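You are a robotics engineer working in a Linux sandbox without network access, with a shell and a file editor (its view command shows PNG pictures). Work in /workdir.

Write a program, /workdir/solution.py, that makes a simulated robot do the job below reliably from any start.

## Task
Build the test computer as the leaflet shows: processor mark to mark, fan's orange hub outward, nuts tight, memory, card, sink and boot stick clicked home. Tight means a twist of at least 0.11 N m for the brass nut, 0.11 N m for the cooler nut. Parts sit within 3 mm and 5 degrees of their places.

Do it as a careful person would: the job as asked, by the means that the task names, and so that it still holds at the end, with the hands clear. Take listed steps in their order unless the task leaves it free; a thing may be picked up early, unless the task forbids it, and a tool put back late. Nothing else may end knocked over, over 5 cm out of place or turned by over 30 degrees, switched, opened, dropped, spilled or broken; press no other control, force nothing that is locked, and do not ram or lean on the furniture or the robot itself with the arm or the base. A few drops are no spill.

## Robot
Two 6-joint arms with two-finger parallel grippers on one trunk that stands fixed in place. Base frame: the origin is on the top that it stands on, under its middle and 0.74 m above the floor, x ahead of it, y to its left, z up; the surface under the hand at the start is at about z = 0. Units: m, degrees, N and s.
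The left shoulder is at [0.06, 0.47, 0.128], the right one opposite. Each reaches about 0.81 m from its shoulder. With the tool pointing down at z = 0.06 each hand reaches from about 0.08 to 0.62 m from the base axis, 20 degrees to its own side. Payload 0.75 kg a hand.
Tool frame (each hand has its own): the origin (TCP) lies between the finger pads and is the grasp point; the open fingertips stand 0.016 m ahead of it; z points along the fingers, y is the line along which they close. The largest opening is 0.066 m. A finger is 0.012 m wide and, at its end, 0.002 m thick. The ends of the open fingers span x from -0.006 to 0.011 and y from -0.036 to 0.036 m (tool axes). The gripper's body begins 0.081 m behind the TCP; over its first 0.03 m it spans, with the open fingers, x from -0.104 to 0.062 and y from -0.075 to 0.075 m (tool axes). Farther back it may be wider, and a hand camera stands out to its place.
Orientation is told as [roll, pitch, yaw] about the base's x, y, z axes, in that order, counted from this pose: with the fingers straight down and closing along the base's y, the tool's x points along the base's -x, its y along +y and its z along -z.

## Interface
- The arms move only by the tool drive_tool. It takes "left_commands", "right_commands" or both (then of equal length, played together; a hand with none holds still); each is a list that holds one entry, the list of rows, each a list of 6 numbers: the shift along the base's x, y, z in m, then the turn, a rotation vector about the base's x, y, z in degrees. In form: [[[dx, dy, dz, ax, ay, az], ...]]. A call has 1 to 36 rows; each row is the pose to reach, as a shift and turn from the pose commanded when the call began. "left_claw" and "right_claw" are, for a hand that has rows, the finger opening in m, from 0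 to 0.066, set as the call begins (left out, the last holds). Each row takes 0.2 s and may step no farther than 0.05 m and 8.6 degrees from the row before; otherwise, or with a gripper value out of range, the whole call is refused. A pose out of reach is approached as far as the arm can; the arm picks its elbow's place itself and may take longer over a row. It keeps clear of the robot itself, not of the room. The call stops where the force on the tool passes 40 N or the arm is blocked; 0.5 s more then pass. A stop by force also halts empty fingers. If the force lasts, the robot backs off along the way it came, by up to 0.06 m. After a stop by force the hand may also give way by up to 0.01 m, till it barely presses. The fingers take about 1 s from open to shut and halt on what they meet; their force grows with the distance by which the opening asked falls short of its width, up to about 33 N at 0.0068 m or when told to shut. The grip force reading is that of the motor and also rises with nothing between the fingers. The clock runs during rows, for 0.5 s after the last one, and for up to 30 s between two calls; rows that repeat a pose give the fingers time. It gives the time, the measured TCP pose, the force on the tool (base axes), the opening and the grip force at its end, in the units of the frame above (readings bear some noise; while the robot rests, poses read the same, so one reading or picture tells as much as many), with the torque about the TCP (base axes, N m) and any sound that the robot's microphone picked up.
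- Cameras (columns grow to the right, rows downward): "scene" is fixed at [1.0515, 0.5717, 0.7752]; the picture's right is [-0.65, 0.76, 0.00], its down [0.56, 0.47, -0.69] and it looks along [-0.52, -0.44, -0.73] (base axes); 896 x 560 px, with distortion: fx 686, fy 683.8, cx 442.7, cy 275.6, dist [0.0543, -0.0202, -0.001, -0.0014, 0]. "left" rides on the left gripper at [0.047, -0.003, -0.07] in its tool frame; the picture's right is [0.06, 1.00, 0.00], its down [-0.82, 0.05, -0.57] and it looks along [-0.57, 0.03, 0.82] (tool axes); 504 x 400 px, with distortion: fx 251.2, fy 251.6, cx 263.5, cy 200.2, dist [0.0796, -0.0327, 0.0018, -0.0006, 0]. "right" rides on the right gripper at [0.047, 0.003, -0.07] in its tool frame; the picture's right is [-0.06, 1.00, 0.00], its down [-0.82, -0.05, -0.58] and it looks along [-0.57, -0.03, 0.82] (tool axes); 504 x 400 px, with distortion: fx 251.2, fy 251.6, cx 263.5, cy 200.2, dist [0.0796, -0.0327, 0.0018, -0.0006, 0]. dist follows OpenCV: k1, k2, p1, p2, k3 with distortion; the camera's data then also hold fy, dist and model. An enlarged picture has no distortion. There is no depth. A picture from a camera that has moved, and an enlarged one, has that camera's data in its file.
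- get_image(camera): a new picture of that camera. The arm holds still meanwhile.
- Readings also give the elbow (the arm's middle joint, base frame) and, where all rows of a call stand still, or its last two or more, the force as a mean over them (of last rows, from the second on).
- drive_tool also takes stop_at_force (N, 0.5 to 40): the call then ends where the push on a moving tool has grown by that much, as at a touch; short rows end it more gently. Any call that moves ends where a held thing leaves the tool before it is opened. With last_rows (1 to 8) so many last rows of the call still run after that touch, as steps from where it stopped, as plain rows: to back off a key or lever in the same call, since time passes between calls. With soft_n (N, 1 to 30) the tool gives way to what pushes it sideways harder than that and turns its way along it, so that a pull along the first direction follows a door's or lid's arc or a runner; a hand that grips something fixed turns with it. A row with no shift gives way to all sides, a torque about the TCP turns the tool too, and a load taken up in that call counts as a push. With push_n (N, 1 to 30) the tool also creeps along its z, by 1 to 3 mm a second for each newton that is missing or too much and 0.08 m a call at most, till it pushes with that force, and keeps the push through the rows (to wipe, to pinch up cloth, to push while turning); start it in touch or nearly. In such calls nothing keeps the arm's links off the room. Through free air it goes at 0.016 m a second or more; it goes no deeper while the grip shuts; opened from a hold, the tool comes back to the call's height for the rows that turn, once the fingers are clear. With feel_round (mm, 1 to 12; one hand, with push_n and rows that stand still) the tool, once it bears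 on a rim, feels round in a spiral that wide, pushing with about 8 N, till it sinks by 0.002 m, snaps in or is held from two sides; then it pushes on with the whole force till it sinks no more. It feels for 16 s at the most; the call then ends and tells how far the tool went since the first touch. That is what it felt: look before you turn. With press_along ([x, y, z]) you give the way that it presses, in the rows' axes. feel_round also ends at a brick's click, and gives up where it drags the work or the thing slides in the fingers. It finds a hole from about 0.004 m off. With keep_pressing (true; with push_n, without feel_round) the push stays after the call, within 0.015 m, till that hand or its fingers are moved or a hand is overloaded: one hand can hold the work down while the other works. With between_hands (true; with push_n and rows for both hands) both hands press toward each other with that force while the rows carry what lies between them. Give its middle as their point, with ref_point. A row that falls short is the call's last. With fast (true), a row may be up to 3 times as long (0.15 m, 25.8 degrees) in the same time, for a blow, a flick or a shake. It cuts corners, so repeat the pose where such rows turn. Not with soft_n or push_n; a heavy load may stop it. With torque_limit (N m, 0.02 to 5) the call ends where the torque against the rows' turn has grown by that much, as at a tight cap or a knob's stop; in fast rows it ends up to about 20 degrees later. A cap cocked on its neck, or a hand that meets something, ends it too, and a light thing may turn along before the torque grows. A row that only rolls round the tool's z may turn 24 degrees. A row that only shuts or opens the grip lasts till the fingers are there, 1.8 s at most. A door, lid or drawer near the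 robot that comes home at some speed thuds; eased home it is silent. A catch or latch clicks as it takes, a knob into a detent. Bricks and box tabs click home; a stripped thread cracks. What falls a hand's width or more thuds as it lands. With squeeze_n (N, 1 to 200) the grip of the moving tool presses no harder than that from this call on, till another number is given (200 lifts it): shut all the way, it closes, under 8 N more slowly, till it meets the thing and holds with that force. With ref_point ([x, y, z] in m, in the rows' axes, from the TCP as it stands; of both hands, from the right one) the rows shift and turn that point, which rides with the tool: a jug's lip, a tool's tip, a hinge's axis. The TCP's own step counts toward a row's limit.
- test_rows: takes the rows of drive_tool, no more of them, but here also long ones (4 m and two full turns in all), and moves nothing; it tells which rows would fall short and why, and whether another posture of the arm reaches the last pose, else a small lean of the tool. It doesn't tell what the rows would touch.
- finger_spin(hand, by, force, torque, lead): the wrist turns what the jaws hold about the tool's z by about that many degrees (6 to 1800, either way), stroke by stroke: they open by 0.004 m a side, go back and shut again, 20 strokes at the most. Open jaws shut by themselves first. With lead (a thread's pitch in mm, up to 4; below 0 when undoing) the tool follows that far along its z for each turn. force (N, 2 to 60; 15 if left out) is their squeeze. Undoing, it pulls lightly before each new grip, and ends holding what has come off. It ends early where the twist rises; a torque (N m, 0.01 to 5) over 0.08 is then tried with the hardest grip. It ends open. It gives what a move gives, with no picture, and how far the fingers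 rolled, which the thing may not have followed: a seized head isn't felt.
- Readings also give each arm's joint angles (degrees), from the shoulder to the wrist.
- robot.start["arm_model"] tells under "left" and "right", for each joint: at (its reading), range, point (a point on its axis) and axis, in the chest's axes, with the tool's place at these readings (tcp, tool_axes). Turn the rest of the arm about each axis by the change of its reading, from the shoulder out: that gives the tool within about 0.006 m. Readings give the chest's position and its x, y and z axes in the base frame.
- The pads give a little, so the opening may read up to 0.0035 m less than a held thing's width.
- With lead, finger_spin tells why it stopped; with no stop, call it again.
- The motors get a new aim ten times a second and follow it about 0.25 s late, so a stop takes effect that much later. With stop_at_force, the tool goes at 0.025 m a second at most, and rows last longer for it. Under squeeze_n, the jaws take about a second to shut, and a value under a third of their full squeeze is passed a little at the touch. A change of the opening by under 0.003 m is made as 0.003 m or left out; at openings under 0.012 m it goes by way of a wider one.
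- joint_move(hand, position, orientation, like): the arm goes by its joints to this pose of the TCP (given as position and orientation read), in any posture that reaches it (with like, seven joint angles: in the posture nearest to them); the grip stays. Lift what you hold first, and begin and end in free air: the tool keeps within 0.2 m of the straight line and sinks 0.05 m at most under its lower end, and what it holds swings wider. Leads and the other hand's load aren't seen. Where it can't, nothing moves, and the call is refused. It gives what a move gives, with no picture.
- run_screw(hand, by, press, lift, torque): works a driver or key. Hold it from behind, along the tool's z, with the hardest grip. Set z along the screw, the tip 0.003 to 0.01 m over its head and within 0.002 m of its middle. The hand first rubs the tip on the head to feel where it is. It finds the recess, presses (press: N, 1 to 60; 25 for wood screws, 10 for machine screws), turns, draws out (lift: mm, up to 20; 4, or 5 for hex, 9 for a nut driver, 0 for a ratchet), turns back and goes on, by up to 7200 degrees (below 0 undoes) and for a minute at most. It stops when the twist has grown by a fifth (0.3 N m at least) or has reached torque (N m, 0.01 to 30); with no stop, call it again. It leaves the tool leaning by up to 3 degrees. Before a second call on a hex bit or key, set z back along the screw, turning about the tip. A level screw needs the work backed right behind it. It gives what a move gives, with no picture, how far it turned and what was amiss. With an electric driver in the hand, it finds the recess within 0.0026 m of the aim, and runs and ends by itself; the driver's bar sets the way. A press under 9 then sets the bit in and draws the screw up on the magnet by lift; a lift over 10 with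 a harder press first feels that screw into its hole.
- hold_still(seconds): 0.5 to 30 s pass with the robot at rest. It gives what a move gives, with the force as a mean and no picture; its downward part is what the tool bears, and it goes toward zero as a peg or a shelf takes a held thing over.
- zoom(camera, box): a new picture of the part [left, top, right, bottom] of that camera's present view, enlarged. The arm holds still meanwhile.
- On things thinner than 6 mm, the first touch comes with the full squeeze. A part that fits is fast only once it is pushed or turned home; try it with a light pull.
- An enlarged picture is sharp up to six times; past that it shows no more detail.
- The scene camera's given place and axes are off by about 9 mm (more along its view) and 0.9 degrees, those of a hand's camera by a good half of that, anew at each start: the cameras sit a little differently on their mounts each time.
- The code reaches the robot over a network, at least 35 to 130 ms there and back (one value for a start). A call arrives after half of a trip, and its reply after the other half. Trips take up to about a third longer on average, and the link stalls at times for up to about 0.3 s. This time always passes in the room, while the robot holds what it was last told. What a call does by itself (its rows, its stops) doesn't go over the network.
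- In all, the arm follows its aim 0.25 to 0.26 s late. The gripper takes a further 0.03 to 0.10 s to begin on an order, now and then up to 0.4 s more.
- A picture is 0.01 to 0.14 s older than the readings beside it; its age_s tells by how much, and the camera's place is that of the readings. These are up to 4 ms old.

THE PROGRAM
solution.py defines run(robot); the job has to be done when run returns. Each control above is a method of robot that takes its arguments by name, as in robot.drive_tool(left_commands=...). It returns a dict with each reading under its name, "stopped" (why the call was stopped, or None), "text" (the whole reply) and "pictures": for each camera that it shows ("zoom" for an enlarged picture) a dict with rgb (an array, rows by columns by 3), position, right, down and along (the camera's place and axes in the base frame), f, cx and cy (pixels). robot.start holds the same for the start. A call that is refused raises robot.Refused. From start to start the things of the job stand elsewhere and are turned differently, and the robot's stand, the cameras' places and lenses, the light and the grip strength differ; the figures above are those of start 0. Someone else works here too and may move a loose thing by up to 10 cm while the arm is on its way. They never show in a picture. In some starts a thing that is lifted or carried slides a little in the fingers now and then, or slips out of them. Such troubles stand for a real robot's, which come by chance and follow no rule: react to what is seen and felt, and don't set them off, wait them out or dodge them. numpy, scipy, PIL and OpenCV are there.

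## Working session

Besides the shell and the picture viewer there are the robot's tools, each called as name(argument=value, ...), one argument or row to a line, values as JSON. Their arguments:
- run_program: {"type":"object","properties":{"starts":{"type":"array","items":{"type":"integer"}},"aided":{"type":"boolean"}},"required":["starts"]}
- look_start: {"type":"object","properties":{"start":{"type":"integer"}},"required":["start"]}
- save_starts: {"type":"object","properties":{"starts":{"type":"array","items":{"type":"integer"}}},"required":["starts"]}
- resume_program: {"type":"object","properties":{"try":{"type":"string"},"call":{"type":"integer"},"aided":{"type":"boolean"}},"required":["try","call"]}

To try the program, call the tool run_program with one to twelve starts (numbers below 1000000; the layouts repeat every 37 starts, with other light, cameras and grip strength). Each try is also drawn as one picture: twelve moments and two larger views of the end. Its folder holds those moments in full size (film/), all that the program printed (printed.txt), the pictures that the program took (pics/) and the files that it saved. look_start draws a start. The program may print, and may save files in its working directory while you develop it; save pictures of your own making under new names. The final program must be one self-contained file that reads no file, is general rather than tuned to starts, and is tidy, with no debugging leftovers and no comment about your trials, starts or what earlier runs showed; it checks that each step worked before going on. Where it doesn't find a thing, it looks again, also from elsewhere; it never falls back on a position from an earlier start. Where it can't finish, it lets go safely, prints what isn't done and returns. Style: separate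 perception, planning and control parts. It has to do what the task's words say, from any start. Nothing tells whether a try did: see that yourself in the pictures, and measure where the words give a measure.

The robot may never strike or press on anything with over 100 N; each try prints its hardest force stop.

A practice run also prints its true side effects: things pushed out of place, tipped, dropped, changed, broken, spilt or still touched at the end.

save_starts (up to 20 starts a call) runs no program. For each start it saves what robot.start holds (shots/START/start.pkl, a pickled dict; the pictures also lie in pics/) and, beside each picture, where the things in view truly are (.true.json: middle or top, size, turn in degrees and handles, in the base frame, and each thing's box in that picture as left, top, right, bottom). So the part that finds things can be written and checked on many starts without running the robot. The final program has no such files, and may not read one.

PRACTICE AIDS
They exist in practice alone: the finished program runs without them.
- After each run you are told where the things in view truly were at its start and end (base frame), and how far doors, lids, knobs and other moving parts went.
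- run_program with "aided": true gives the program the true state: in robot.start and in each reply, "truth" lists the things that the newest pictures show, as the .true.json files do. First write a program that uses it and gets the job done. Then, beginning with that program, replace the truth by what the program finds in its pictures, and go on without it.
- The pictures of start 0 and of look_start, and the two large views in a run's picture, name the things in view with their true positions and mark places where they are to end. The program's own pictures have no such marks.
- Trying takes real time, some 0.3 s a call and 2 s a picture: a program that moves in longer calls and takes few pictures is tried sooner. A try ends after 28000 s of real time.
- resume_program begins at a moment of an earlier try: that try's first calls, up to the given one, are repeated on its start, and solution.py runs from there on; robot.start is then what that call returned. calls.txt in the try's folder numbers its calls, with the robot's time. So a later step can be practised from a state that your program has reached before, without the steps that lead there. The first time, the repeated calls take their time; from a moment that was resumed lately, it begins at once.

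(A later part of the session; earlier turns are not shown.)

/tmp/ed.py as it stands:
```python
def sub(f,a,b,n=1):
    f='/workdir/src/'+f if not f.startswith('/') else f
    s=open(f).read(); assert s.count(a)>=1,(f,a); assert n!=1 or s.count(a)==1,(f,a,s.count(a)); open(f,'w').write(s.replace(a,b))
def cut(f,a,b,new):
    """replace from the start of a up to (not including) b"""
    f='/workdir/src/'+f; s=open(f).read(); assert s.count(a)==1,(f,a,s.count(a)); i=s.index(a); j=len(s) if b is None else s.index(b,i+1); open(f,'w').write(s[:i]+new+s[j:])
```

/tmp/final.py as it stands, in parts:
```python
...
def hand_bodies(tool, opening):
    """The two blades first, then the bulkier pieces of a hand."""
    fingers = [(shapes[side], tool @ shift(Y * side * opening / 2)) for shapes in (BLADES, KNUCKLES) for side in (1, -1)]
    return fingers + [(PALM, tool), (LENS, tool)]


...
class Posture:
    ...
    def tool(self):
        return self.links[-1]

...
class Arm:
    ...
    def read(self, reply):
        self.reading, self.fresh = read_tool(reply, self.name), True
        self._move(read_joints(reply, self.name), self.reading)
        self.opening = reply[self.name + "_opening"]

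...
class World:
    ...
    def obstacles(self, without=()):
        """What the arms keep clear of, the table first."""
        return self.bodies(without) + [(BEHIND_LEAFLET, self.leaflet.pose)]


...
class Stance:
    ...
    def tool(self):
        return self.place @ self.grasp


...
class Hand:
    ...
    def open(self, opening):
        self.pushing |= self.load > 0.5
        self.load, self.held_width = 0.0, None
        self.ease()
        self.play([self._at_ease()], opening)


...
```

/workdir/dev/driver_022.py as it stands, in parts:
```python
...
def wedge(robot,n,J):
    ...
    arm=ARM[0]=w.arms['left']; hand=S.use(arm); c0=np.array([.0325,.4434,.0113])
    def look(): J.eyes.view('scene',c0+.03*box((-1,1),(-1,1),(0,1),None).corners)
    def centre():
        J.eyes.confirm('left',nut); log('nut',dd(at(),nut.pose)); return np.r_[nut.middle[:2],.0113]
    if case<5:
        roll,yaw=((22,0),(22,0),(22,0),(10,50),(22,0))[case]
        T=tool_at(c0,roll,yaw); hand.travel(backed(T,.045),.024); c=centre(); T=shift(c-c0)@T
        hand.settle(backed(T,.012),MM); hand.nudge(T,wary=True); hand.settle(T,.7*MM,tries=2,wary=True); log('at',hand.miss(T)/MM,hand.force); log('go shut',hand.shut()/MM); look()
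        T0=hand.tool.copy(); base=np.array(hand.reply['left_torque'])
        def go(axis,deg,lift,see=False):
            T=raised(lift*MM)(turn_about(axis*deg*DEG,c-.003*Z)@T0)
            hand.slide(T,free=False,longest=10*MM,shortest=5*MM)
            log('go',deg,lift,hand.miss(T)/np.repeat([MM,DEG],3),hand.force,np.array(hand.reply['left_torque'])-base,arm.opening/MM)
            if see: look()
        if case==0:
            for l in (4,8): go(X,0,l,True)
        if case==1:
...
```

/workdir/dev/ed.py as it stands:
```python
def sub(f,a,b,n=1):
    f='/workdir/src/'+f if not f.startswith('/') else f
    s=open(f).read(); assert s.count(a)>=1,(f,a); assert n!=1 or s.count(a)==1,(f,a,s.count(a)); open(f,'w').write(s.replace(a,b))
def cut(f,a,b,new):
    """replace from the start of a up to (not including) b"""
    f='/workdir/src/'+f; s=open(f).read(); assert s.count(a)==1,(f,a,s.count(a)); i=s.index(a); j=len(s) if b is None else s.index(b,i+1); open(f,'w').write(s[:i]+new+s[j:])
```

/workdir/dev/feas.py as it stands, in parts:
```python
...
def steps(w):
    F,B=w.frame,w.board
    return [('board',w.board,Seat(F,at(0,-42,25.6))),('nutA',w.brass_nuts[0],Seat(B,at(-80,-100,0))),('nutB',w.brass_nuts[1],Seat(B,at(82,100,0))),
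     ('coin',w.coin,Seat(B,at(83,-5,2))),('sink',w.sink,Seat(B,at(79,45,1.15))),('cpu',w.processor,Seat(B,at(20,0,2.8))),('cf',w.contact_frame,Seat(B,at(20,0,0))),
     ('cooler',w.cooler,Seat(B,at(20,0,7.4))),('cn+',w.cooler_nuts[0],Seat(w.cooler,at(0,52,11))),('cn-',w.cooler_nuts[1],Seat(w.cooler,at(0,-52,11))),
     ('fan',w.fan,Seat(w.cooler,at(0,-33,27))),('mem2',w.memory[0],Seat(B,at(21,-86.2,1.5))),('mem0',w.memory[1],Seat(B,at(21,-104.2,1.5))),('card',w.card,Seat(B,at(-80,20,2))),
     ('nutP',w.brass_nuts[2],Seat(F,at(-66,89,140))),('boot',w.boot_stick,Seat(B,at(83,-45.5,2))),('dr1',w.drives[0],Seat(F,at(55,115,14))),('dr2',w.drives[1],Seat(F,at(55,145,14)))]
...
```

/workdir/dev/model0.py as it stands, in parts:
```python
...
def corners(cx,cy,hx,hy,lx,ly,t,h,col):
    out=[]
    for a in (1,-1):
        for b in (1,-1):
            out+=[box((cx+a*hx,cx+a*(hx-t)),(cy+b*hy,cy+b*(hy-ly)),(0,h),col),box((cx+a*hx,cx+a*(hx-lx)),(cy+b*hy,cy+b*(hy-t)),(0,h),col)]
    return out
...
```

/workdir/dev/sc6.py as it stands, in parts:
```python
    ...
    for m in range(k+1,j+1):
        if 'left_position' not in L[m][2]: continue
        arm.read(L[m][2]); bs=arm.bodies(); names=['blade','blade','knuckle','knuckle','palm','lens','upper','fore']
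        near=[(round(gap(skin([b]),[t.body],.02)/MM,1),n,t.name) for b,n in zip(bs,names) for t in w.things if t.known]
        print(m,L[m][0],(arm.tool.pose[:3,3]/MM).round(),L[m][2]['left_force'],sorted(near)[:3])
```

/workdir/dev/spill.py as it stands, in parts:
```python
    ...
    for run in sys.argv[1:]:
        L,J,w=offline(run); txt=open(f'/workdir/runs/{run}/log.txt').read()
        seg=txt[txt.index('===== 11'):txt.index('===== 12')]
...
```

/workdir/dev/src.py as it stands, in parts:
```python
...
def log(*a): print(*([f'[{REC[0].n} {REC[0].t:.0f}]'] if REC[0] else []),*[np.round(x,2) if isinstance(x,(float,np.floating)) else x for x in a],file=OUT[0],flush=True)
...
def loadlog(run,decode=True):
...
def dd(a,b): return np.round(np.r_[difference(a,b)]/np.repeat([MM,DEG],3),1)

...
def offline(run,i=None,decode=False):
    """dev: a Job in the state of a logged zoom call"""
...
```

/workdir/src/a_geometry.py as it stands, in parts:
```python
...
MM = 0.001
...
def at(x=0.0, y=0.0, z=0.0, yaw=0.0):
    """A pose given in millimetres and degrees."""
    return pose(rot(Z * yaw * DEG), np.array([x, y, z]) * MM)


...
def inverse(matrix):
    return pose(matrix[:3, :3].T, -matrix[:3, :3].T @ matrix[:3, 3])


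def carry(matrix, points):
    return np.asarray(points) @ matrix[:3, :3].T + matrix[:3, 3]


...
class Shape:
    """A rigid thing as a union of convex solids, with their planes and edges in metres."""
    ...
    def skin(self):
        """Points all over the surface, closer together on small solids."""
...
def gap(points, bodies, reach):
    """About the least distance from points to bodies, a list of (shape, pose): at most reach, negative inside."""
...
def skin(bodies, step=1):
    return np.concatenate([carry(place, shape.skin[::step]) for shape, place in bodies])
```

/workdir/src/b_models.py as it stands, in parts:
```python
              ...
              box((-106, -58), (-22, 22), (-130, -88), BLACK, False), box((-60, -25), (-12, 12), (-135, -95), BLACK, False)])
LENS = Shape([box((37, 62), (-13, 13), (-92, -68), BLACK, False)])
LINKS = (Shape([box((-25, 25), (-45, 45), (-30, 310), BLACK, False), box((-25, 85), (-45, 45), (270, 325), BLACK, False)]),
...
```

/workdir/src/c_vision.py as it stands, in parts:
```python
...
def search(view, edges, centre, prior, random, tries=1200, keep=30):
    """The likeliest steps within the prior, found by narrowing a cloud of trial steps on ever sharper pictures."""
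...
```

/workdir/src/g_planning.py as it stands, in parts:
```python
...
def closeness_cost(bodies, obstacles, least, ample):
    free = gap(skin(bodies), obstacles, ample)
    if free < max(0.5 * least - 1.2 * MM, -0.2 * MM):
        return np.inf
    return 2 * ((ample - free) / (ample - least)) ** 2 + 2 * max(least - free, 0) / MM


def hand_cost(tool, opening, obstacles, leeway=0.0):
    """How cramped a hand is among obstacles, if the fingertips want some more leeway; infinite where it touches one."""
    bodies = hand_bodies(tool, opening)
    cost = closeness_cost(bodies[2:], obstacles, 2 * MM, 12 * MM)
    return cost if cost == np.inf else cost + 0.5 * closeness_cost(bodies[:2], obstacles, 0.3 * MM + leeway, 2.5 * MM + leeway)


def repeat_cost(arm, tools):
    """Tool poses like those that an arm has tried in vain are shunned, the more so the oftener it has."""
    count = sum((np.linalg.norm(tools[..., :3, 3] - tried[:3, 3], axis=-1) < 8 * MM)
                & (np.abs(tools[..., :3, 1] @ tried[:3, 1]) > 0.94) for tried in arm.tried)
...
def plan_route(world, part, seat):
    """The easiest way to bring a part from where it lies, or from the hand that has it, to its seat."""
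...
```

```bash
cd /workdir; cat > dev/bl.py <<'E'
from src import *
import re
for s in (1042,1045,1036,1039,1040,1041,1043):
    run=f'027_start{s}'; txt=open(f'/workdir/runs/{run}/log.txt').read(); txt=txt[txt.index('===== 4'):]
    m=re.search(r'\[(\d+) \d+\] (BLOCKED|grip)',txt); i=int(m.group(1))
    L=loadlog(run,False)
    j=i
    while L[j][2].get('snap') is None: j-=1
    _,J,w=offline(L,j); arm=w.arms['left']
    k=min((k for k in range(j,i+1) if 'left_position' in L[k][2]),key=lambda k:L[k][2]['left_position'][2])
    arm.read(L[k][2]); T=arm.tool.pose
    print(s,m.group(2),i,k,L[k][2]['left_opening'],dd(at(),T),L[k][2]['left_force'],L[k][2]['left_torque'])
    for p in w.drives+[w.boot_stick,w.cooler,w.fan]+w.memory:
        g=[gap(skin([b]),[(p.shape,p.pose)],0.03)/MM for b in hand_bodies(T,arm.opening)]
        if min(g)<20:
            top=p.shape.corners[p.shape.corners[:,2]>p.shape.high[2]-0.0003]
            c=carry(inverse(T)@p.pose,top)/MM
            print('   ',p.name,np.round(g,1),'top corners in tool:',np.unique(c.round(),axis=0).tolist())
E
timeout 100 ./py dev/bl.py
```

```text
1042 BLOCKED 336 333 0.03 [  89.6  314.1   31.6  123.2 -122.8    7.5] [-3.7, -0.4, 6.0] [0.16, 0.39, 0.08]
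    slim drive [11.8 30.   0.9 30.   6.9 30. ] top corners in tool: [[18.0, 45.0, -70.0], [18.0, 115.0, -69.0], [28.0, 45.0, -69.0], [28.0, 115.0, -68.0]]
    slim drive [11.9 30.   0.3 30.   4.3 30. ] top corners in tool: [[-22.0, 115.0, -75.0], [-21.0, 45.0, -75.0], [-12.0, 45.0, -74.0], [-12.0, 115.0, -73.0]]
    boot stick [16.9 16.5 15.9 15.5 30.  30. ] top corners in tool: [[-40.0, -5.0, -23.0], [-40.0, 4.0, -23.0], [-22.0, -5.0, -21.0], [-22.0, 4.0, -21.0]]
1045 BLOCKED 328 328 0.03 [  93.5  302.8   37.6  119.  -118.7   17. ] [6.5, -2.3, 14.5] [0.57, 1.14, -0.17]
    slim drive [15.2 30.   3.6 30.  11.3 30. ] top corners in tool: [[16.0, 47.0, -65.0], [16.0, 117.0, -65.0], [25.0, 47.0, -62.0], [26.0, 117.0, -62.0]]
    slim drive [20.6 30.   2.7 30.   3.7 30. ] top corners in tool: [[-22.0, 47.0, -76.0], [-22.0, 117.0, -76.0], [-13.0, 47.0, -73.0], [-13.0, 117.0, -73.0]]
1036 BLOCKED 367 365 0.038 [  89.6  299.4   26.  -105.2 -106.4  -35.5] [2.2, -1.5, 0.3] [0.08, 0.05, 0.02]
    slim drive [30.   8.  30.   1.6 22.4 30. ] top corners in tool: [[45.0, -44.0, -64.0], [46.0, -114.0, -63.0], [53.0, -114.0, -57.0], [53.0, -44.0, -58.0]]
1039 BLOCKED 344 341 0.0299 [  89.4  300.4   27.8 -119.4  119.4   17.1] [-5.7, 3.1, 3.4] [0.05, 0.27, -0.01]
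    slim drive [12.4 30.   1.4 30.   5.1 30. ] top corners in tool: [[-25.0, 46.0, -71.0], [-25.0, 116.0, -70.0], [-16.0, 46.0, -74.0], [-16.0, 116.0, -73.0]]
1040 BLOCKED 343 342 0.038 [  89.4  292.2   18.4 -109.7 -109.8  -29.7] [12.9, -9.4, 1.1] [0.03, -0.02, -0.05]
    slim drive [30.   7.7 30.   3.  20.  30. ] top corners in tool: [[46.0, -115.0, -71.0], [47.0, -45.0, -72.0], [55.0, -115.0, -66.0], [55.0, -45.0, -67.0]]
1041 grip 353 352 0.03 [  90.4  300.1   28.1 -119.3  119.6   16.2] [8.5, -5.8, 2.2] [-0.03, 0.16, 0.09]
    slim drive [12.6 30.   1.1 30.   4.9 30. ] top corners in tool: [[-25.0, 45.0, -71.0], [-25.0, 116.0, -71.0], [-16.0, 45.0, -74.0], [-15.0, 116.0, -74.0]]
1043 grip 320 317 0.042 [  87.2  299.9   26.6 -179.6    0.     1.8] [3.6, -0.7, -0.1] [0.06, 0.02, 0.03]
    slim drive [30.  30.  23.5 22.7 11.7 30. ] top corners in tool: [[-113.0, -6.0, -75.0], [-113.0, 4.0, -75.0], [-43.0, -6.0, -77.0], [-43.0, 4.0, -77.0]]
    slim drive [30.  27.7 30.  15.7 16.9 30. ] top corners in tool: [[-113.0, -46.0, -75.0], [-113.0, -36.0, -75.0], [-43.0, -46.0, -76.0], [-43.0, -36.0, -76.0]]
    boot stick [30.   0.8 30.   0.7 30.  30. ] top corners in tool: [[-2.0, -57.0, -22.0], [-2.0, -39.0, -22.0], [7.0, -57.0, -22.0], [7.0, -39.0, -23.0]]
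```

```bash
cd /workdir; sed -n '/^class Solid/,$p' src/a_geometry.py | head -230; grep -n "skin(" src/*.py | cut -c1-170
```

```text
class Solid:
    """A convex piece of a thing: its corners in millimetres and its colour."""
    corners: np.ndarray
    colour: tuple
    exact: bool = True


def box(xs, ys, zs, colour, exact=True):
    return Solid(np.array([[x, y, z] for x in xs for y in ys for z in zs], float), colour, exact)


def bevelled(xs, ys, zs, colour, bevel):
    corners = box(xs, ys, zs, colour).corners
    inward = -np.sign(corners - corners.mean(axis=0)) * bevel
    return Solid(np.concatenate([corners + inward * (1 - axis) for axis in (X, Y, Z)]), colour)


def rod(centre, radius, span, colour, axis=2, sides=20, exact=True):
    """A cylinder along one axis; centre holds the two other coordinates in cyclic order."""
    angles = (np.arange(sides) + 0.5) * 2 * np.pi / sides
    corners = np.array([[centre[0] + radius * np.cos(a), centre[1] + radius * np.sin(a), end]
                        for end in span for a in angles])
    return Solid(np.roll(corners, axis + 1, axis=1), colour, exact)


def walls(xs, ys, zs, thickness, colour):
    """Four walls inside the given outline."""
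    (x0, x1), (y0, y1), t = xs, ys, thickness
    return [box((x0, x0 + t), ys, zs, colour), box((x1 - t, x1), ys, zs, colour),
            box(xs, (y0, y0 + t), zs, colour), box(xs, (y1 - t, y1), zs, colour)]


def about(middle, half):
    return middle - half, middle + half


class Shape:
    """A rigid thing as a union of convex solids, with their planes and edges in metres."""

    def __init__(self, solids):
        planes, counts, ends, normals, bounds = [], [], [], [], []
        for solid in solids:
            corners = solid.corners * MM
            hull = ConvexHull(corners)
            alike = np.abs(hull.equations[:, None] - hull.equations[None]).max(axis=2) < 1e-6
            face = alike.argmax(axis=1)
            planes.append(hull.equations[np.unique(face)])
            counts.append(len(planes[-1]))
            bounds.append(box(*zip(corners.min(axis=0), corners.max(axis=0)), None).corners)
            if not solid.exact:
                continue
            facet, corner = np.nonzero(face[:, None] < face[hull.neighbors])
            pairs = hull.simplices[facet[:, None], (corner[:, None] + [1, 2]) % 3]
            ends.append(corners[pairs])
            normals.append(hull.equations[np.c_[facet, hull.neighbors[facet, corner]], :3])
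        self.solids = solids
        self.planes = np.concatenate(planes)
        self.plane_count = np.array(counts)
        self.first_plane = np.cumsum(counts) - self.plane_count
        self.bounds = np.array(bounds)
        self.colours = np.array([solid.colour for solid in solids], float)
        self.edge_ends = np.concatenate(ends) if ends else np.zeros((0, 2, 3))
        self.edge_normals = np.concatenate(normals) if ends else np.zeros((0, 2, 3))
        self.low = self.bounds.min(axis=(0, 1))
        self.high = self.bounds.max(axis=(0, 1))
        self.corners = box(*zip(self.low, self.high), None).corners
        self.box = np.c_[self.corners, np.ones(8)].T
        self.middles, self.halves = self.bounds.mean(axis=1), np.ptp(self.bounds, axis=1) / 2

    def top_near(self, point):
        """The height of the highest solid within a fingertip of a point of the ground plan."""
        near = (np.abs(self.middles[:, :2] - point) < self.halves[:, :2] + 2 * MM).all(axis=1)
        return (self.middles + self.halves)[near, 2].max()

    @cached_property
    def skin(self):
        """Points all over the surface, closer together on small solids."""
        points = []
        for solid in self.solids:
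            spacing = np.clip(np.ptp(solid.corners, axis=0).max() / 14, 3, 12)
            found = []
            for triangle in solid.corners[ConvexHull(solid.corners).simplices]:
                count = int(np.ptp(triangle, axis=0).max() / spacing * 1.5) + 1
                shares = np.array([(a, b, count - a - b) for a in range(count + 1) for b in range(count + 1 - a)])
                found.append(shares / count @ triangle)
            found = np.concatenate(found)
            points += [solid.corners, found[np.unique(np.round(found / spacing), axis=0, return_index=True)[1]]]
        return np.concatenate(points) * MM

    @cached_property
    def patches(self):
        """Points spread evenly over the open surface, with their normals and the solids that they belong to."""
        hulls = [ConvexHull(solid.corners * MM) for solid in self.solids]
        triangles = np.concatenate([hull.points[hull.simplices] for hull in hulls])
        normals = np.concatenate([hull.equations[:, :3] for hull in hulls])
        owners = ranges(np.array([len(hull.simplices) for hull in hulls]))[0]
        areas = np.linalg.norm(np.cross(*(triangles[:, 1:] - triangles[:, :1]).transpose(1, 0, 2)), axis=1)
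        random = np.random.default_rng(0)
        chosen = random.choice(len(areas), 3000, p=areas / areas.sum())
        points = np.einsum("ij,ijk->ik", random.dirichlet(np.ones(3), len(chosen)), triangles[chosen])
        outside = (points + 0.02 * MM * normals[chosen]) @ self.planes[:, :3].T + self.planes[:, 3]
        bare = np.flatnonzero(np.maximum.reduceat(outside, self.first_plane, axis=1).min(axis=1) > 0)[:150]
        return points[bare], normals[chosen[bare]], owners[chosen[bare]]


def gap(points, bodies, reach):
    """About the least distance from points to bodies, a list of (shape, pose): at most reach, negative inside."""
    if not bodies:
        return reach
    points = np.ascontiguousarray(points.T)
    corners = np.array([place[:3] for _, place in bodies]) @ np.array([shape.box for shape, _ in bodies])
    apart = np.maximum(corners.min(axis=2) - points.max(axis=1), points.min(axis=1) - corners.max(axis=2)).max(axis=1)
    for index in np.argsort(apart):
        margin = max(reach, 0)
        if apart[index] > margin:
            break
        shape, place = bodies[index]
        local = place[:3, :3].T @ (points - place[:3, 3:])
        local = local[:, ((local > shape.low[:, None] - margin) & (local < shape.high[:, None] + margin)).all(axis=0)]
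        if not local.size:
            continue
        near = True
        for axis, coordinates in enumerate(local):
            near = near & (np.abs(coordinates - shape.middles[:, axis, None]) < shape.halves[:, axis, None] + margin)
        solid, point = np.nonzero(near)
        if len(solid):
            counts = shape.plane_count[solid]
            pair, rank = ranges(counts)
            planes = shape.planes[shape.first_plane[solid][pair] + rank]
            outside = np.einsum("ij,ji->i", planes[:, :3], local[:, point[pair]]) + planes[:, 3]
            reach = min(reach, np.maximum.reduceat(outside, np.cumsum(counts) - counts).min())
    return reach


def skin(bodies, step=1):
    return np.concatenate([carry(place, shape.skin[::step]) for shape, place in bodies])
src/a_geometry.py:162:    def skin(self):
src/a_geometry.py:221:def skin(bodies, step=1):
src/b_parts.py:41:            self.checked[index] = gap(skin(hand), [(shape, at())], MM) >= 0.15 * MM
src/g_planning.py:43:    free = gap(skin(bodies), obstacles, ample)
src/g_planning.py:90:        return gap(skin(hands), obstacles, MM) > 0.15 * MM
src/g_planning.py:219:        if gap(skin(first + second, 2), [(shape, at())], MM) < MM:
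src/g_planning.py:255:        moving = skin(left + right + [(kind.shape, places[index])], 3)
src/g_planning.py:256:        if min(gap(moving, obstacles, 0.03), gap(skin(left[-2:], 2), right, 0.03), gap(skin(right[-2:], 2), left, 0.03)) >= 0.03:
src/g_planning.py:563:            blade = skin([hand_bodies(shift(-back * ahead) @ front, WIDEST)[side > 0] for back in (0, STAND_OFF)], 3)
src/g_planning.py:589:        tools = [tool for tool in tools if gap(skin(hand_bodies(tool, 0), 3), [part.body], 3 * MM) > 2 * MM]
src/g_planning.py:698:        self.points = np.concatenate([skin(hand_bodies(at(), opening), 3)] + [
src/g_planning.py:704:                   gap(skin(zip(LINKS, links), 4), self.obstacles[1:], self.MARGIN))
```

```bash
cd /workdir; cat > dev/e37.py <<'E'
from ed import *
sub('b_models.py','''LENS = Shape(''','''PALM_FACE = np.array(list(product(np.linspace(-26, 26, 14), np.linspace(-75, 75, 38), [-76]))) * MM
LENS = Shape(''')
sub('g_planning.py','''    """How cramped a hand is among obstacles, if the fingertips want some more leeway; infinite where it touches one."""
    bodies = hand_bodies(tool, opening)
    cost = closeness_cost(bodies[2:], obstacles, 2 * MM, 12 * MM)
    return cost if cost == np.inf else cost + 0.5 * closeness_cost(bodies[:2], obstacles, 0.3 * MM + leeway, 2.5 * MM + leeway)
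''','''    """How cramped a hand is among obstacles, if the fingertips want some more leeway; infinite where it touches one.
    The palm's face is checked more finely, since the edge of a thin thing fits between the points of its skin."""
    bodies = hand_bodies(tool, opening)
    cost = closeness_cost(bodies[2:], obstacles, 2 * MM, 12 * MM)
    if cost == np.inf:
        return cost
    cost += 2.5 * (2 - gap(carry(tool, PALM_FACE), obstacles, 2 * MM) / MM)
    return cost + 0.5 * closeness_cost(bodies[:2], obstacles, 0.3 * MM + leeway, 2.5 * MM + leeway)
''')
E
./py dev/e37.py; cat > dev/bl.py <<'E'
from src import *
import re,sys,time
for s in sys.argv[1:]:
    run=f'027_start{s}'; txt=open(f'/workdir/runs/{run}/log.txt').read()
    i=int(re.search(r'\[(\d+) \d+\] ===== 4',txt).group(1))
    L,J,w=offline(run,i); t=time.time(); st=J.steps[4]
    r=plan_route(w,w.sink,st.seat); T=r.stances[0].tool
    print(s,[(x.arm.name[0],round(x.cost,1),round(np.degrees(np.arccos(-x.tool[2,2])))) for x in r.stances],r.stances[0].width,dd(at(),T),'face',round(gap(carry(T,PALM_FACE),w.obstacles([w.sink]),0.02)/MM,1),round(time.time()-t),flush=True)
E
(timeout 50 ./py dev/bl.py 1042 1039 > /tmp/a.txt 2>&1 &) ; timeout 50 ./py dev/bl.py 1045 1041; cat /tmp/a.txt
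python3 - <<'E'
import re,os
for s in (1041,):
    d=f'/workdir/runs/027_start{s}'; pts=[]
    for m in re.finditer(r'\[\d+ (\d+)\]\s+#(\d+) ',open(d+'/log.txt').read()):
        f=f'{d}/ov/{int(m.group(2)):03d}.jpg'
        if os.path.exists(f): pts.append((int(m.group(1)),os.path.getmtime(f)))
    last=pts[0]
    for p in pts:
        if p[0]-last[0]>200: print(last[0],p[0],round((p[1]-last[1])/(p[0]-last[0]),1),end=' | '); last=p
E
```

```text
1045 [('l', np.float64(8.2), 15), ('l', np.float64(3.2), 15), ('r', np.float64(2.1), 22), ('r', np.float64(3.3), 22)] 0.024 [  91.1  299.4   28.3 -119.2  119.8   15.4] face 2.2 11
1041 [('l', np.float64(9.6), 15), ('l', np.float64(3.0), 15), ('r', np.float64(2.3), 22), ('r', np.float64(3.8), 22)] 0.024 [  90.4  299.9   28.5 -119.4  119.5   15.1] face 2.4 16
3 229 4.0 | 229 450 6.2 | 450 652 4.6 | 652 885 4.3 | 885 1090 5.2 | 1090 1304 4.1 | 1304 1506 4.7 | 1506 1710 6.6 | 1710 1923 5.6 | 
```

```bash
cd /workdir; sed -n '/def _jump/,$p' src/h_control.py; sed -n 1,25p src/a_geometry.py
```

```text
    def _jump(self, command):
        """Set the commanded pose outright, which is more exact than rows. Tells whether the robot took the order."""
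        angles = Rotation.from_matrix(command[:3, :3] @ DOWN).as_euler("xyz", degrees=True)
        before = self.command, self.exact
        self.command, self.exact = command, True
        try:
            self._call("joint_move", hand=self.name, position=command[:3, 3].tolist(), orientation=angles.tolist(),
                       like=list(self.reply[self.name + "_joint angles"]))
        except Refusal:
            note("REFUSED")
            self.command, self.exact = before
            return False
        return True

    def play(self, commands, claw=None, **options):
        """Run through commanded poses, a row for each. Tells whether all of them were run."""
        rows, scale = [self.command], 3 if options.get("fast") else 1
        for command in commands:
            start = rows[-1]
            move, turn = difference(start, command)
            count = int(max(np.linalg.norm(move) / LONGEST_ROW, np.linalg.norm(turn) / WIDEST_TURN) / scale) + 1
            rows += [between(start, command, (index + 1) / count) for index in range(count)]
        if claw is not None:
            overrun = MM if 0 < claw < self.arm.opening - 3 * MM else 0
            options[self.name + "_claw"] = float(np.clip(claw + overrun, 0, WIDEST))
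        for first in range(1, len(rows), MOST_ROWS):
            batch = rows[first:first + MOST_ROWS]
            steps = [np.r_[move, turn / DEG].tolist() for move, turn in (difference(self.command, row) for row in batch)]
            before, self.command = self.command, batch[-1]
            try:
                if not self._call("drive_tool", **{self.name + "_commands": [steps]}, **options):
                    return False
            except Refusal:
                self.command = before
                raise
        return True

    def follow(self, waypoints, claw=None, longest=STRIDE, shortest=8 * MM, free=True, before=0, after=0):
        """Go along a path in joint space that begins where the arm is, with some still rows before and after."""
        expected, commands, self.pushing = self.arm.joints, [self._at_ease()] * before, False
        for joints in paced([self.arm.joints] + list(waypoints), longest, shortest)[0]:
            heading = np.sign(joints - expected) * (np.abs(joints - expected) > 0.06 * DEG)
            expected = np.where(heading != 0, joints, expected)
            aim = expected + self.lead(expected, heading)
            commands.append(self._pose_for(aim))
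        done = self.play(commands + commands[-1:] * after, claw, fast=bool(longest > LONGEST_ROW))
        if done and free and self.exact:
            self._learn(aim, heading, 0.1 * DEG, self._row_scatter())
        return done

    def slide(self, target, claw=None, **options):
        """Move the tool along a straight line."""
        return self.follow(line(self.arm, self.tool, target), claw, **options)

    def get_clear(self, opening, room=8 * MM):
        """Draw back until the hand has some room round it, also with its fingers at another opening."""
        waypoints = way_out(self.world, self.arm, max(opening, self.arm.opening), room)
        if waypoints:
            self.follow(waypoints)

    def travel(self, target, claw=None):
        """Bring the tool to a pose by a free way. The fingers move only where they have room for it."""
        if claw is not None and abs(claw - self.arm.opening) < 1.5 * MM:
            claw = None
        if claw is not None:
            router = Router(self.world, self.arm, max(self.arm.opening, claw))
            if min(router.room(self.arm.joints), router.room(self.arm.joints_for(target)[0])) < 8 * MM:
                self.get_clear(claw)
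                self.play([self.command], claw)
                claw = None
        for lowest in (0, 0.25, 0.39):
            router = Router(self.world, self.arm, max(self.arm.opening, claw or 0))
            done = self.follow(router.way(self.arm.joints, self.arm.joints_for(target)[0], lowest), claw)
            if not self.exact:
                self._jump(self._at_ease())
            if done or np.linalg.norm(self.miss(target) * EVEN) < 8 * MM:
                return
        raise Trouble(f"the {self.name} arm is blocked")

    def miss(self, target, focus=None):
        """The shift at focus and the turn that are left to the target."""
        focus = self.tool[:3, 3] if focus is None else focus
        change = target @ inverse(self.tool)
        return np.r_[carry(change, focus) - focus, rotvec(change)]

    def nudge(self, target, focus=None, weights=EVEN, push=None, wary=False):
        """A short step toward the target with as few joints as will do, since each joint that moves adds scatter.
        With push, a force at focus, the motors lean on as far as it takes to exert it there.
        A wary step may land on something, so nothing is learnt from it if it ends short."""
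        focus = self.tool[:3, 3] if focus is None else focus
        effect, way = self.arm.linkage.effect(focus), unit(self.miss(target, focus)[:3])
        weighted, wanted = effect * weights[:, None], self.miss(target, focus) * weights
        whole = self.arm.joints_for(target)[0] - self.arm.joints
        if 0.5 * DEG < np.abs(whole).max() < 25 * DEG and np.linalg.norm(wanted) > 4 * MM:
            wanted = weighted @ whole
        columns = weighted[None] * JOINT_SETS[:, None]
        steps = np.linalg.solve(columns.transpose(0, 2, 1) @ columns + 0.004 ** 2 * np.eye(6),
                                (wanted @ columns)[..., None])[..., 0]
        costs = ((steps @ weighted.T - wanted) ** 2).sum(axis=1) + JOINT_SETS @ ((weighted * JOINT_SCATTER) ** 2).sum(axis=0)
        step = steps[(costs + 0.01 ** 2 * (steps ** 2).sum(axis=1)).argmin()]
        strain = np.zeros(6) if push is None else effect[:3].T @ push / STIFFNESS
        aim = self.arm.joints + step + strain + self.lead(self.arm.joints + step, np.sign(step))
        self.pushing = push is not None
        exact = self._jump(self._pose_for(aim))
        if not exact:
            self.play([self._pose_for(aim)])
        if self.exact and push is None and not (wary and self.miss(target, focus)[:3] @ way > 2 * MM):
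            self._learn(aim, np.sign(step), 0.02 * DEG, JOINT_SCATTER if exact else self._row_scatter())

    def settle(self, target, tolerance, focus=None, weights=EVEN, tries=5, wary=False):
        """Nudge until the readings show the tool near enough to the target; tells the miss that is left."""
        for attempt in range(tries + 1):
            left = np.linalg.norm(self.miss(target, focus) * weights)
            if left < tolerance * (1 + 0.15 * attempt) or attempt == tries:
                return left
            self.nudge(target, focus, weights, wary=wary)

    def haul(self, target, tries=24):
        """Drag what the fingers hold over the table in short steps, pulling harder whenever it sticks."""
        pull = 6.0
        for _ in range(tries):
            miss, before = self.miss(target)[:3] * [1, 1, 0], self.tool[:3, 3]
            if np.linalg.norm(miss) < 4 * MM or pull > 30:
                return
            step = unit(miss) * min(np.linalg.norm(miss), 8 * MM)
            self.nudge(shift(step - miss) @ target, push=unit(miss) * pull)
            share = (self.tool[:3, 3] - before) @ step / (step @ step)
            pull += 2 * (share < 0.3) - 1.5 * (share > 1.2)
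            note("haul", pull, self.miss(target)[:3] / MM, self.force)

    def ease(self):
        """Stop pushing, so that the hand doesn't lunge once it is free."""
        if self.pushing and not self._jump(self._at_ease()):
            self.play([self._at_ease()])
        self.pushing = False

    def shut(self):
        """Close the fingers and tell how far apart they stay."""
        self.ease()
        self.play([self._at_ease()], 0)
        return self.arm.opening

    def open(self, opening):
        self.pushing |= self.load > 0.5
        self.load, self.held_width = 0.0, None
        self.ease()
        self.play([self._at_ease()], opening)
from contextlib import suppress
from copy import copy
from dataclasses import dataclass, field, replace
from functools import cache, cached_property, partial
from itertools import groupby, product, takewhile

import cv2
import numpy as np
from scipy.spatial import ConvexHull
from scipy.spatial.transform import Rotation

# ======================================================================================
# Geometry
# ======================================================================================

MM = 0.001
DEG = np.pi / 180
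X, Y, Z = np.eye(3)
DOWN = np.diag([-1.0, 1.0, -1.0])


def rot(vector):
    return cv2.Rodrigues(np.asarray(vector, float))[0]
```

```bash
cd /workdir; cat /tmp/a.txt; sed -n '424,690p' src/g_planning.py
```

```text
1042 [('l', np.float64(9.6), 0), ('l', np.float64(5.0), 0), ('l', np.float64(3.0), 38), ('l', np.float64(10.5), 38)] 0.036000000000000004 [ 87.  299.9  27.6 179.7  -0.2   0.2] face 15.2 29
        jumps = np.where(np.abs(np.roll(joints, -1, axis=0) - joints).max(axis=2) > 25 * DEG, np.inf, 0)
        options += [(best_run(access.rough[:, index], jumps[:, index])[0], access, index, jumps[:, index])
                    for index in range(len(grasps.tools))]
    best, angle = Stance(None, None, 0, None, np.inf), 0
    for bound, access, index, jumps in sorted(options, key=lambda option: option[0]):
        if bound >= best.cost:
            break
        costs = [cost + access.crowding(place, index) if cost < best.cost else np.inf
                 for place, cost in enumerate(access.rough[:, index])]
        score, first, length = best_run(np.array(costs), jumps)
        if score < best.cost:
            best, angle = Stance(access.arm, grasps.tools[index], grasps.widths[index], places[first], score), length
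    if best.arm is None:
        raise Trouble(f"no room to turn the {nut.name}")
    return best, angle


def best_stance(accesses):
    best = Stance(None, None, 0, None, np.inf)
    for access in accesses:
        bounds = access.least
        for index in np.argsort(bounds):
            if bounds[index] >= best.cost:
                break
            best = min(best, access.stance(index), key=lambda stance: stance.cost)
    if best.arm is None:
        raise NoRoom("no room for the hand")
    return best


def stance_at(world, tools, width, place, moves, obstacles, margin):
    """The best of some tool poses, given relative to a place, for either arm."""
    grasps = Grasps(np.array(tools), np.full(len(tools), width), np.zeros(len(tools)), dict.fromkeys(range(len(tools)), True))
    weightless = replace(COIN, weight=0)
    return best_stance(Access(arm, weightless, grasps, [place], moves, obstacles, margin) for arm in world.arms.values())


def hand_axes(leans):
    """Orientations of a hand that closes along a level line."""
    return [rot(Z * yaw * DEG) @ rot(Y * lean * DEG) @ DOWN for yaw, lean in product(range(0, 360, 15), leans)]


def touching(point, leans):
    """Poses of a shut hand whose fingertips touch a point from above."""
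    return [pose(axes, point - (TIP @ axes.T)[(TIP @ axes[2]).argmin()]) for axes in hand_axes(leans)]


def plan_press(world, part):
    """The stance in which the tips of the shut fingers touch the top of a seated part."""
    crown = np.r_[np.array(part.kind.crown) * MM, 0]
    crown[2] = part.shape.top_near(crown[:2])
    tools = touching(crown, np.arange(-45, 46, 10))
    return stance_at(world, tools, 0, part.pose, [raised(-2 * MM), raised(0.02)], world.obstacles([part]), 0)


def plan_drag(world):
    """How to pull the frame a little nearer to the arms by a standoff: a stance and the move, or None."""
    x, y = carry(inverse(world.stand.pose), world.frame.pose[:3, 3])[:2]
    if x < 0.43:
        return None
    obstacles = world.obstacles([world.frame]) + [(Shape(world.frame.shape.solids[1:3]), world.frame.pose)]
    for index in (0, 1) if y > 0.015 else (1, 0):
        standoff, move = np.array(STANDOFFS[index]) * MM, PULLS[index] * min((x - 0.41) / 0.033, 1)
        tools = [pose(axes, np.r_[standoff, 0.0205] - axes @ PAD) for axes in hand_axes(np.arange(-40, 41, 10))]
        with suppress(Trouble):
            return stance_at(world, tools, 8.5 * MM, world.frame.pose, [raised(0), partial(np.dot, shift(move))],
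                             obstacles, 2 * TAKING), move
    return None


@dataclass
class Swing:
    """A way to raise a part that lies flat about one of its edges: the tool's poses, the width that it grips,
    and the part's poses before and after."""
    arm: Arm
    tools: np.ndarray
    width: float
    before: np.ndarray
    after: np.ndarray
    cost: float


def lies_flat(part):
    """Whether a part that is too broad for the fingers lies on its broad side."""
    return part.kind in (FAN, CARD, DRIVE) and abs(part.pose[2, (part.shape.high - part.shape.low).argmin()]) > 0.8


def stood_off(tool, distance):
    """A scooping tool's pose on its way in: short of the slab's edge, and drawn back along its fingers."""
    return shift(-STAND_OFF * unit(tool[:3, 2] * [1, 1, 0])) @ backed(tool, distance)


def best_swing(world, part, swings, opening, approach=()):
    """Of some swings, the one that is easiest for its arm and leaves the hand the most room, also on its way in."""
    obstacles, best = world.obstacles([part]), None
    for swing in swings:
        smooth = np.abs(np.diff(swing.arm.joints_for(swing.tools)[0], axis=0)).max() < 30 * DEG
        swing.cost += posture_cost(swing.arm, swing.tools).max() + repeat_cost(swing.arm, swing.tools[0]) if smooth else np.inf
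    for swing in sorted(swings, key=lambda swing: swing.cost):
        bound = best.cost if best else 60
        if swing.cost >= bound:
            break
        base = swing.cost
        for tool in list(swing.tools[::3]) + [stood_off(swing.tools[0], distance) for distance in approach]:
            if swing.cost < bound:
                swing.cost = max(swing.cost, base + hand_cost(tool, opening, obstacles) + link_cost(swing.arm, tool, obstacles))
        best = swing if swing.cost < bound else best
    if best is None:
        raise NoRoom(f"no room to raise the {part.name}")
    return best


def plan_rearing(world, card):
    """Lift the card by the tab of its bracket until it stands on its far end. At first the pads slip round on the tab."""
    place, swings = card.pose, []
    spin, angles = unit(np.cross(place[:3, 1], Z)), np.linspace(0, np.arccos(place[2, 1]), 13)
    hinge = min(carry(place, np.array([[0, -80, 58], [30, -80, 58]]) * MM), key=lambda corner: corner[2])
    places = [turn_about(spin * angle, hinge) @ place for angle in angles]
    for arm, (grasp, _), slip in product(world.arms.values(), CARD_TAB.tools(-X * np.sign(place[2, 0])), (35, 50, 65)):
        tools = np.array([turn_about(-spin * min(angle, slip * DEG), carry(each @ grasp, PAD)) @ each @ grasp
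                          for angle, each in zip(angles, places)])
        cost = slip / 20 + max(lean_cost(tools)) / 2 + hand_cost(tools[0], NARROWEST, [card.body])
        swings.append(Swing(arm, tools, CARD_TAB.width * MM, place, places[-1], cost))
    return best_swing(world, card, swings, NARROWEST)


def plan_scoop(world, part, move=np.zeros(3)):
    """Slip one open finger under an edge of a slab that stands out over its support, and lift that edge so far
    that the slab comes to lie along the fingers as they shut. The slab may be thought of as moved."""
    place, half, below, swings = shift(move) @ part.pose, (part.shape.high - part.shape.low) / 2, world.bodies([part]), []
    thin = half.argmin()
    up = place[:3, thin] * np.sign(place[2, thin])
    for axis, sign, slope in product({0, 1, 2} - {thin}, (1, -1), np.radians([28, 33, 39, 46])):
        ahead, length = sign * place[:3, axis], 2 * half[axis]
        spin, angle = np.cross(up, ahead), slope + np.arcsin(ahead[2])
        hinge = part.middle + move + ahead * half[axis] - up * half[thin]
        along, across = rot(spin * angle) @ ahead, rot(spin * angle) @ up
        rise = np.arcsin(max(np.sin(angle) - (WIDEST / 2 - half[thin]) * np.cos(angle) / length, 0))
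        lift = (ahead - rot(spin * rise) @ ahead) * length + 2 * MM * ahead
        for aside, side in product((0, -0.4, 0.4, -0.75, 0.75), (1, -1)):
            edge = hinge - ahead * length + aside * half[3 - axis - thin] * spin
            axes = np.c_[np.cross(side * across, along), side * across, along]
            front = pose(axes, edge + across * WIDEST / 2 - axes @ TIP.mean(axis=0))
            blade = skin([hand_bodies(shift(-back * ahead) @ front, WIDEST)[side > 0] for back in (0, STAND_OFF)], 3)
            depths = list(takewhile(lambda depth: gap(blade + along * depth, below, MM) > 0.4 * MM, np.arange(6, 15, 2) * MM))
            if not depths:
                continue
            tools = np.array([shift(along * depths[-1] + share * lift) @ front for share in np.linspace(0, 1, 4)])
            after = shift(lift + across * (WIDEST / 2 - half[thin])) @ turn_about(spin * angle, edge) @ place
            after = max((after @ turn for turn in part.kind.same), key=lambda each: (inverse(each) @ tools[-1])[2, 3])
            cost = (slope / (14 * DEG) - 1.8) ** 2 * 3 + (4 - depths[-1] / (3.5 * MM)) ** 2 + 4 * aside ** 2
            cost += (part.shape.high[2] - (inverse(after) @ tools[-1])[2, 3]) / (40 * MM)
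            swings += [Swing(arm, tools, 2 * half[thin], place, after, cost) for arm in world.arms.values()]
    return best_swing(world, part, swings, WIDEST, (0, 0.015, 0.03))


def plan_shove(world, part):
    """How to slide a slab with the shut fingertips to where a finger gets under it more easily: a stance and the move, or None."""
    def scoop_cost(move):
        with suppress(Trouble):
            return plan_scoop(world, part, move).cost
        return np.inf

    half, obstacles, best = (part.shape.high - part.shape.low) / 2, world.obstacles([part]), None
    points, bound = carry(part.pose, part.shape.skin[::3]) + MM * Z, min(scoop_cost(np.zeros(3)) - 9, 40)
    for axis, sign in product({0, 1, 2} - {half.argmin()}, (1, -1)):
        ahead = sign * part.pose[:3, axis]
        touch = part.middle - ahead * (half[axis] + 2 * STAND_OFF) - Z * (half.min() - 3 * MM)
        tools = [pose(axes, touch - axes @ TIP.mean(axis=0)) for axes in hand_axes(np.arange(-45, 46, 15))]
        tools = [tool for tool in tools if gap(skin(hand_bodies(tool, 0), 3), [part.body], 3 * MM) > 2 * MM]
        for distance in takewhile(lambda far: bound > 5 and gap(points + far * ahead, obstacles, MM) > 0, np.arange(12, 61, 12) * MM):
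            cost, move = scoop_cost(distance * ahead) + distance / (20 * MM), (distance + STAND_OFF) * ahead
            with suppress(Trouble):
                stance = cost < bound and stance_at(world, tools, 0, at(), [raised(0), partial(np.dot, shift(move))], obstacles, 0)
                if stance and cost + stance.cost / 3 < bound:
                    best, bound = (stance, move), cost + stance.cost / 3
    return best


def plan_coax(world, part):
    """How to draw a part by its top out of a nook that has no room for the fingers: a stance and the move."""
    def hemmed(move):
        return np.clip(relief.under(surround + move) - points[:, 2].min(), 0, 0.05).mean() + 0.02 * np.linalg.norm(move)

    def slides(way, distance):
        return gap(points + distance * way + 3 * MM * Z, obstacles, MM) > snug - MM

    obstacles, relief = world.obstacles([part]), Relief(world.bodies([part]), BENCH_LOW, BENCH_HIGH)
    points, ways = carry(part.pose, part.shape.skin[::3]), [rot(Z * turn * DEG) @ X for turn in range(0, 360, 15)]
    surround = part.middle + np.array([way * (part.kind.size + extra) for way in ways for extra in (5 * MM, 0.02)])
    snug = min(gap(points + 3 * MM * Z, obstacles, MM), 0)
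    crown = points[(points[:, 2] - 0.7 * np.linalg.norm((points - part.middle)[:, :2], axis=1)).argmax()]
    moves = [way * distance for way in ways for distance in takewhile(partial(slides, way), np.arange(8, 60, 8) * MM)]
    for move in sorted((move for move in moves if hemmed(move) < hemmed(0 * X) - 1.5 * MM), key=hemmed)[:12]:
        with suppress(NoRoom):
            return stance_at(world, touching(crown, np.arange(-45, 46, 15)), 0, at(),
                             [raised(0), partial(np.dot, shift(move))], obstacles, 0), move
    raise NoRoom(f"no hand gets at the {part.name}")


def plan_pick(world, part, ignored=None):
    """A stance for taking a part up at all."""
    obstacles = world.obstacles([part, ignored])
    return best_stance(take for grasps in (part.kind.grasps, part.kind.lying_grasps(part.pose)) if grasps
                       for take in takings(world, part, grasps, obstacles))


def blocker_of(world, part):
    """A loose part that has to be moved before the fingers can get at another one, or None."""
    loose = [each for each in world.parts if each.known and each.parent is world.table and each.kind.stands and each is not part]
    for other in [None] + sorted(loose, key=lambda each: np.linalg.norm(each.middle - part.middle))[:5]:
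        with suppress(Trouble):
            plan_pick(world, part, other)
            return other
    return None


def plan_aside(world, part, shunned=None):
    """A stance for leaving a held part in its holder, or else on a free spot of the table, as upright as may be
    and away from a part that is shunned."""
    arm, obstacles = world.holder(part), world.obstacles(world.family(part))
    choices = [[part.holder]] if part.holder is not None else []
    for _, attitudes in groupby(part.kind.attitudes, lambda axes: round(axes[2, 2])):
        places = [at(x, y * arm.side, yaw=yaw) @ pose(axes, -Z * (part.shape.corners @ axes[2]).min())
                  for axes in attitudes for x, y, yaw in product(ASIDE_XS, ASIDE_YS, (0, 120, 240))
                  if x > -200 or y < 350]
        choices.append([place for place in places
                        if gap(carry(place, part.shape.skin[::4]) + 9 * MM * Z, obstacles, 8 * MM) >= 8 * MM])
    if shunned:
        choices = [[place for place in places if np.linalg.norm(place[:3, 3] - shunned.middle) > 0.17] for places in choices]
    for places in filter(None, choices):
        stance = Access(arm, part.kind, held_grasp(world, part), places, [raised(0), raised(0.03)], obstacles, LEAVING).stance(0)
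        if stance.cost < 30:
            return stance
    raise Trouble(f"no place to put the {part.name} down")


def raised(height):
    return lambda place: shift(Z * height) @ place


def line(arm, start, end, step=15 * MM):
    """Joint angles along a straight line of the tool, without its start."""
    move, turn = difference(start, end)
    count = int(max(np.linalg.norm(move) / step, np.linalg.norm(turn) / (5 * DEG))) + 1
    tools = np.array([between(start, end, (index + 1) / count) for index in range(count)])
    return list(np.clip(arm.joints_for(tools)[0], JOINT_LOW - 4 * DEG, JOINT_HIGH + 4 * DEG))


def stride(start, end):
    """A length for the way between two sets of joint angles, in which turns of the tool count too."""
    move, turn = difference(posture(start).tool, posture(end).tool)
    return max(np.linalg.norm(move), 0.32 * np.linalg.norm(turn), 0.2 * np.abs(end - start).max())


def paced(waypoints, longest, shortest):
    """Points along a path in joint space, closer together near its ends, with their distance from the nearer end."""
    fine = [waypoints[0]]
    for start, end in zip(waypoints, waypoints[1:]):
        count = int(np.abs(end - start).max() / (8 * DEG)) + 1
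        fine += [start + (end - start) * (index + 1) / count for index in range(count)]
    marks = np.cumsum([0] + [stride(start, end) + 1e-9 for start, end in zip(fine, fine[1:])])
    spots = [0.0]
    while spots[-1] < marks[-1]:
        spots.append(spots[-1] + min(longest, shortest + 0.6 * spots[-1], shortest + 0.4 * (marks[-1] - spots[-1])))
    spots = np.array(spots[1:]) * marks[-1] / spots[-1]
    return np.array([np.interp(spots, marks, column) for column in np.transpose(fine)]).T, np.minimum(spots, marks[-1] - spots)
```

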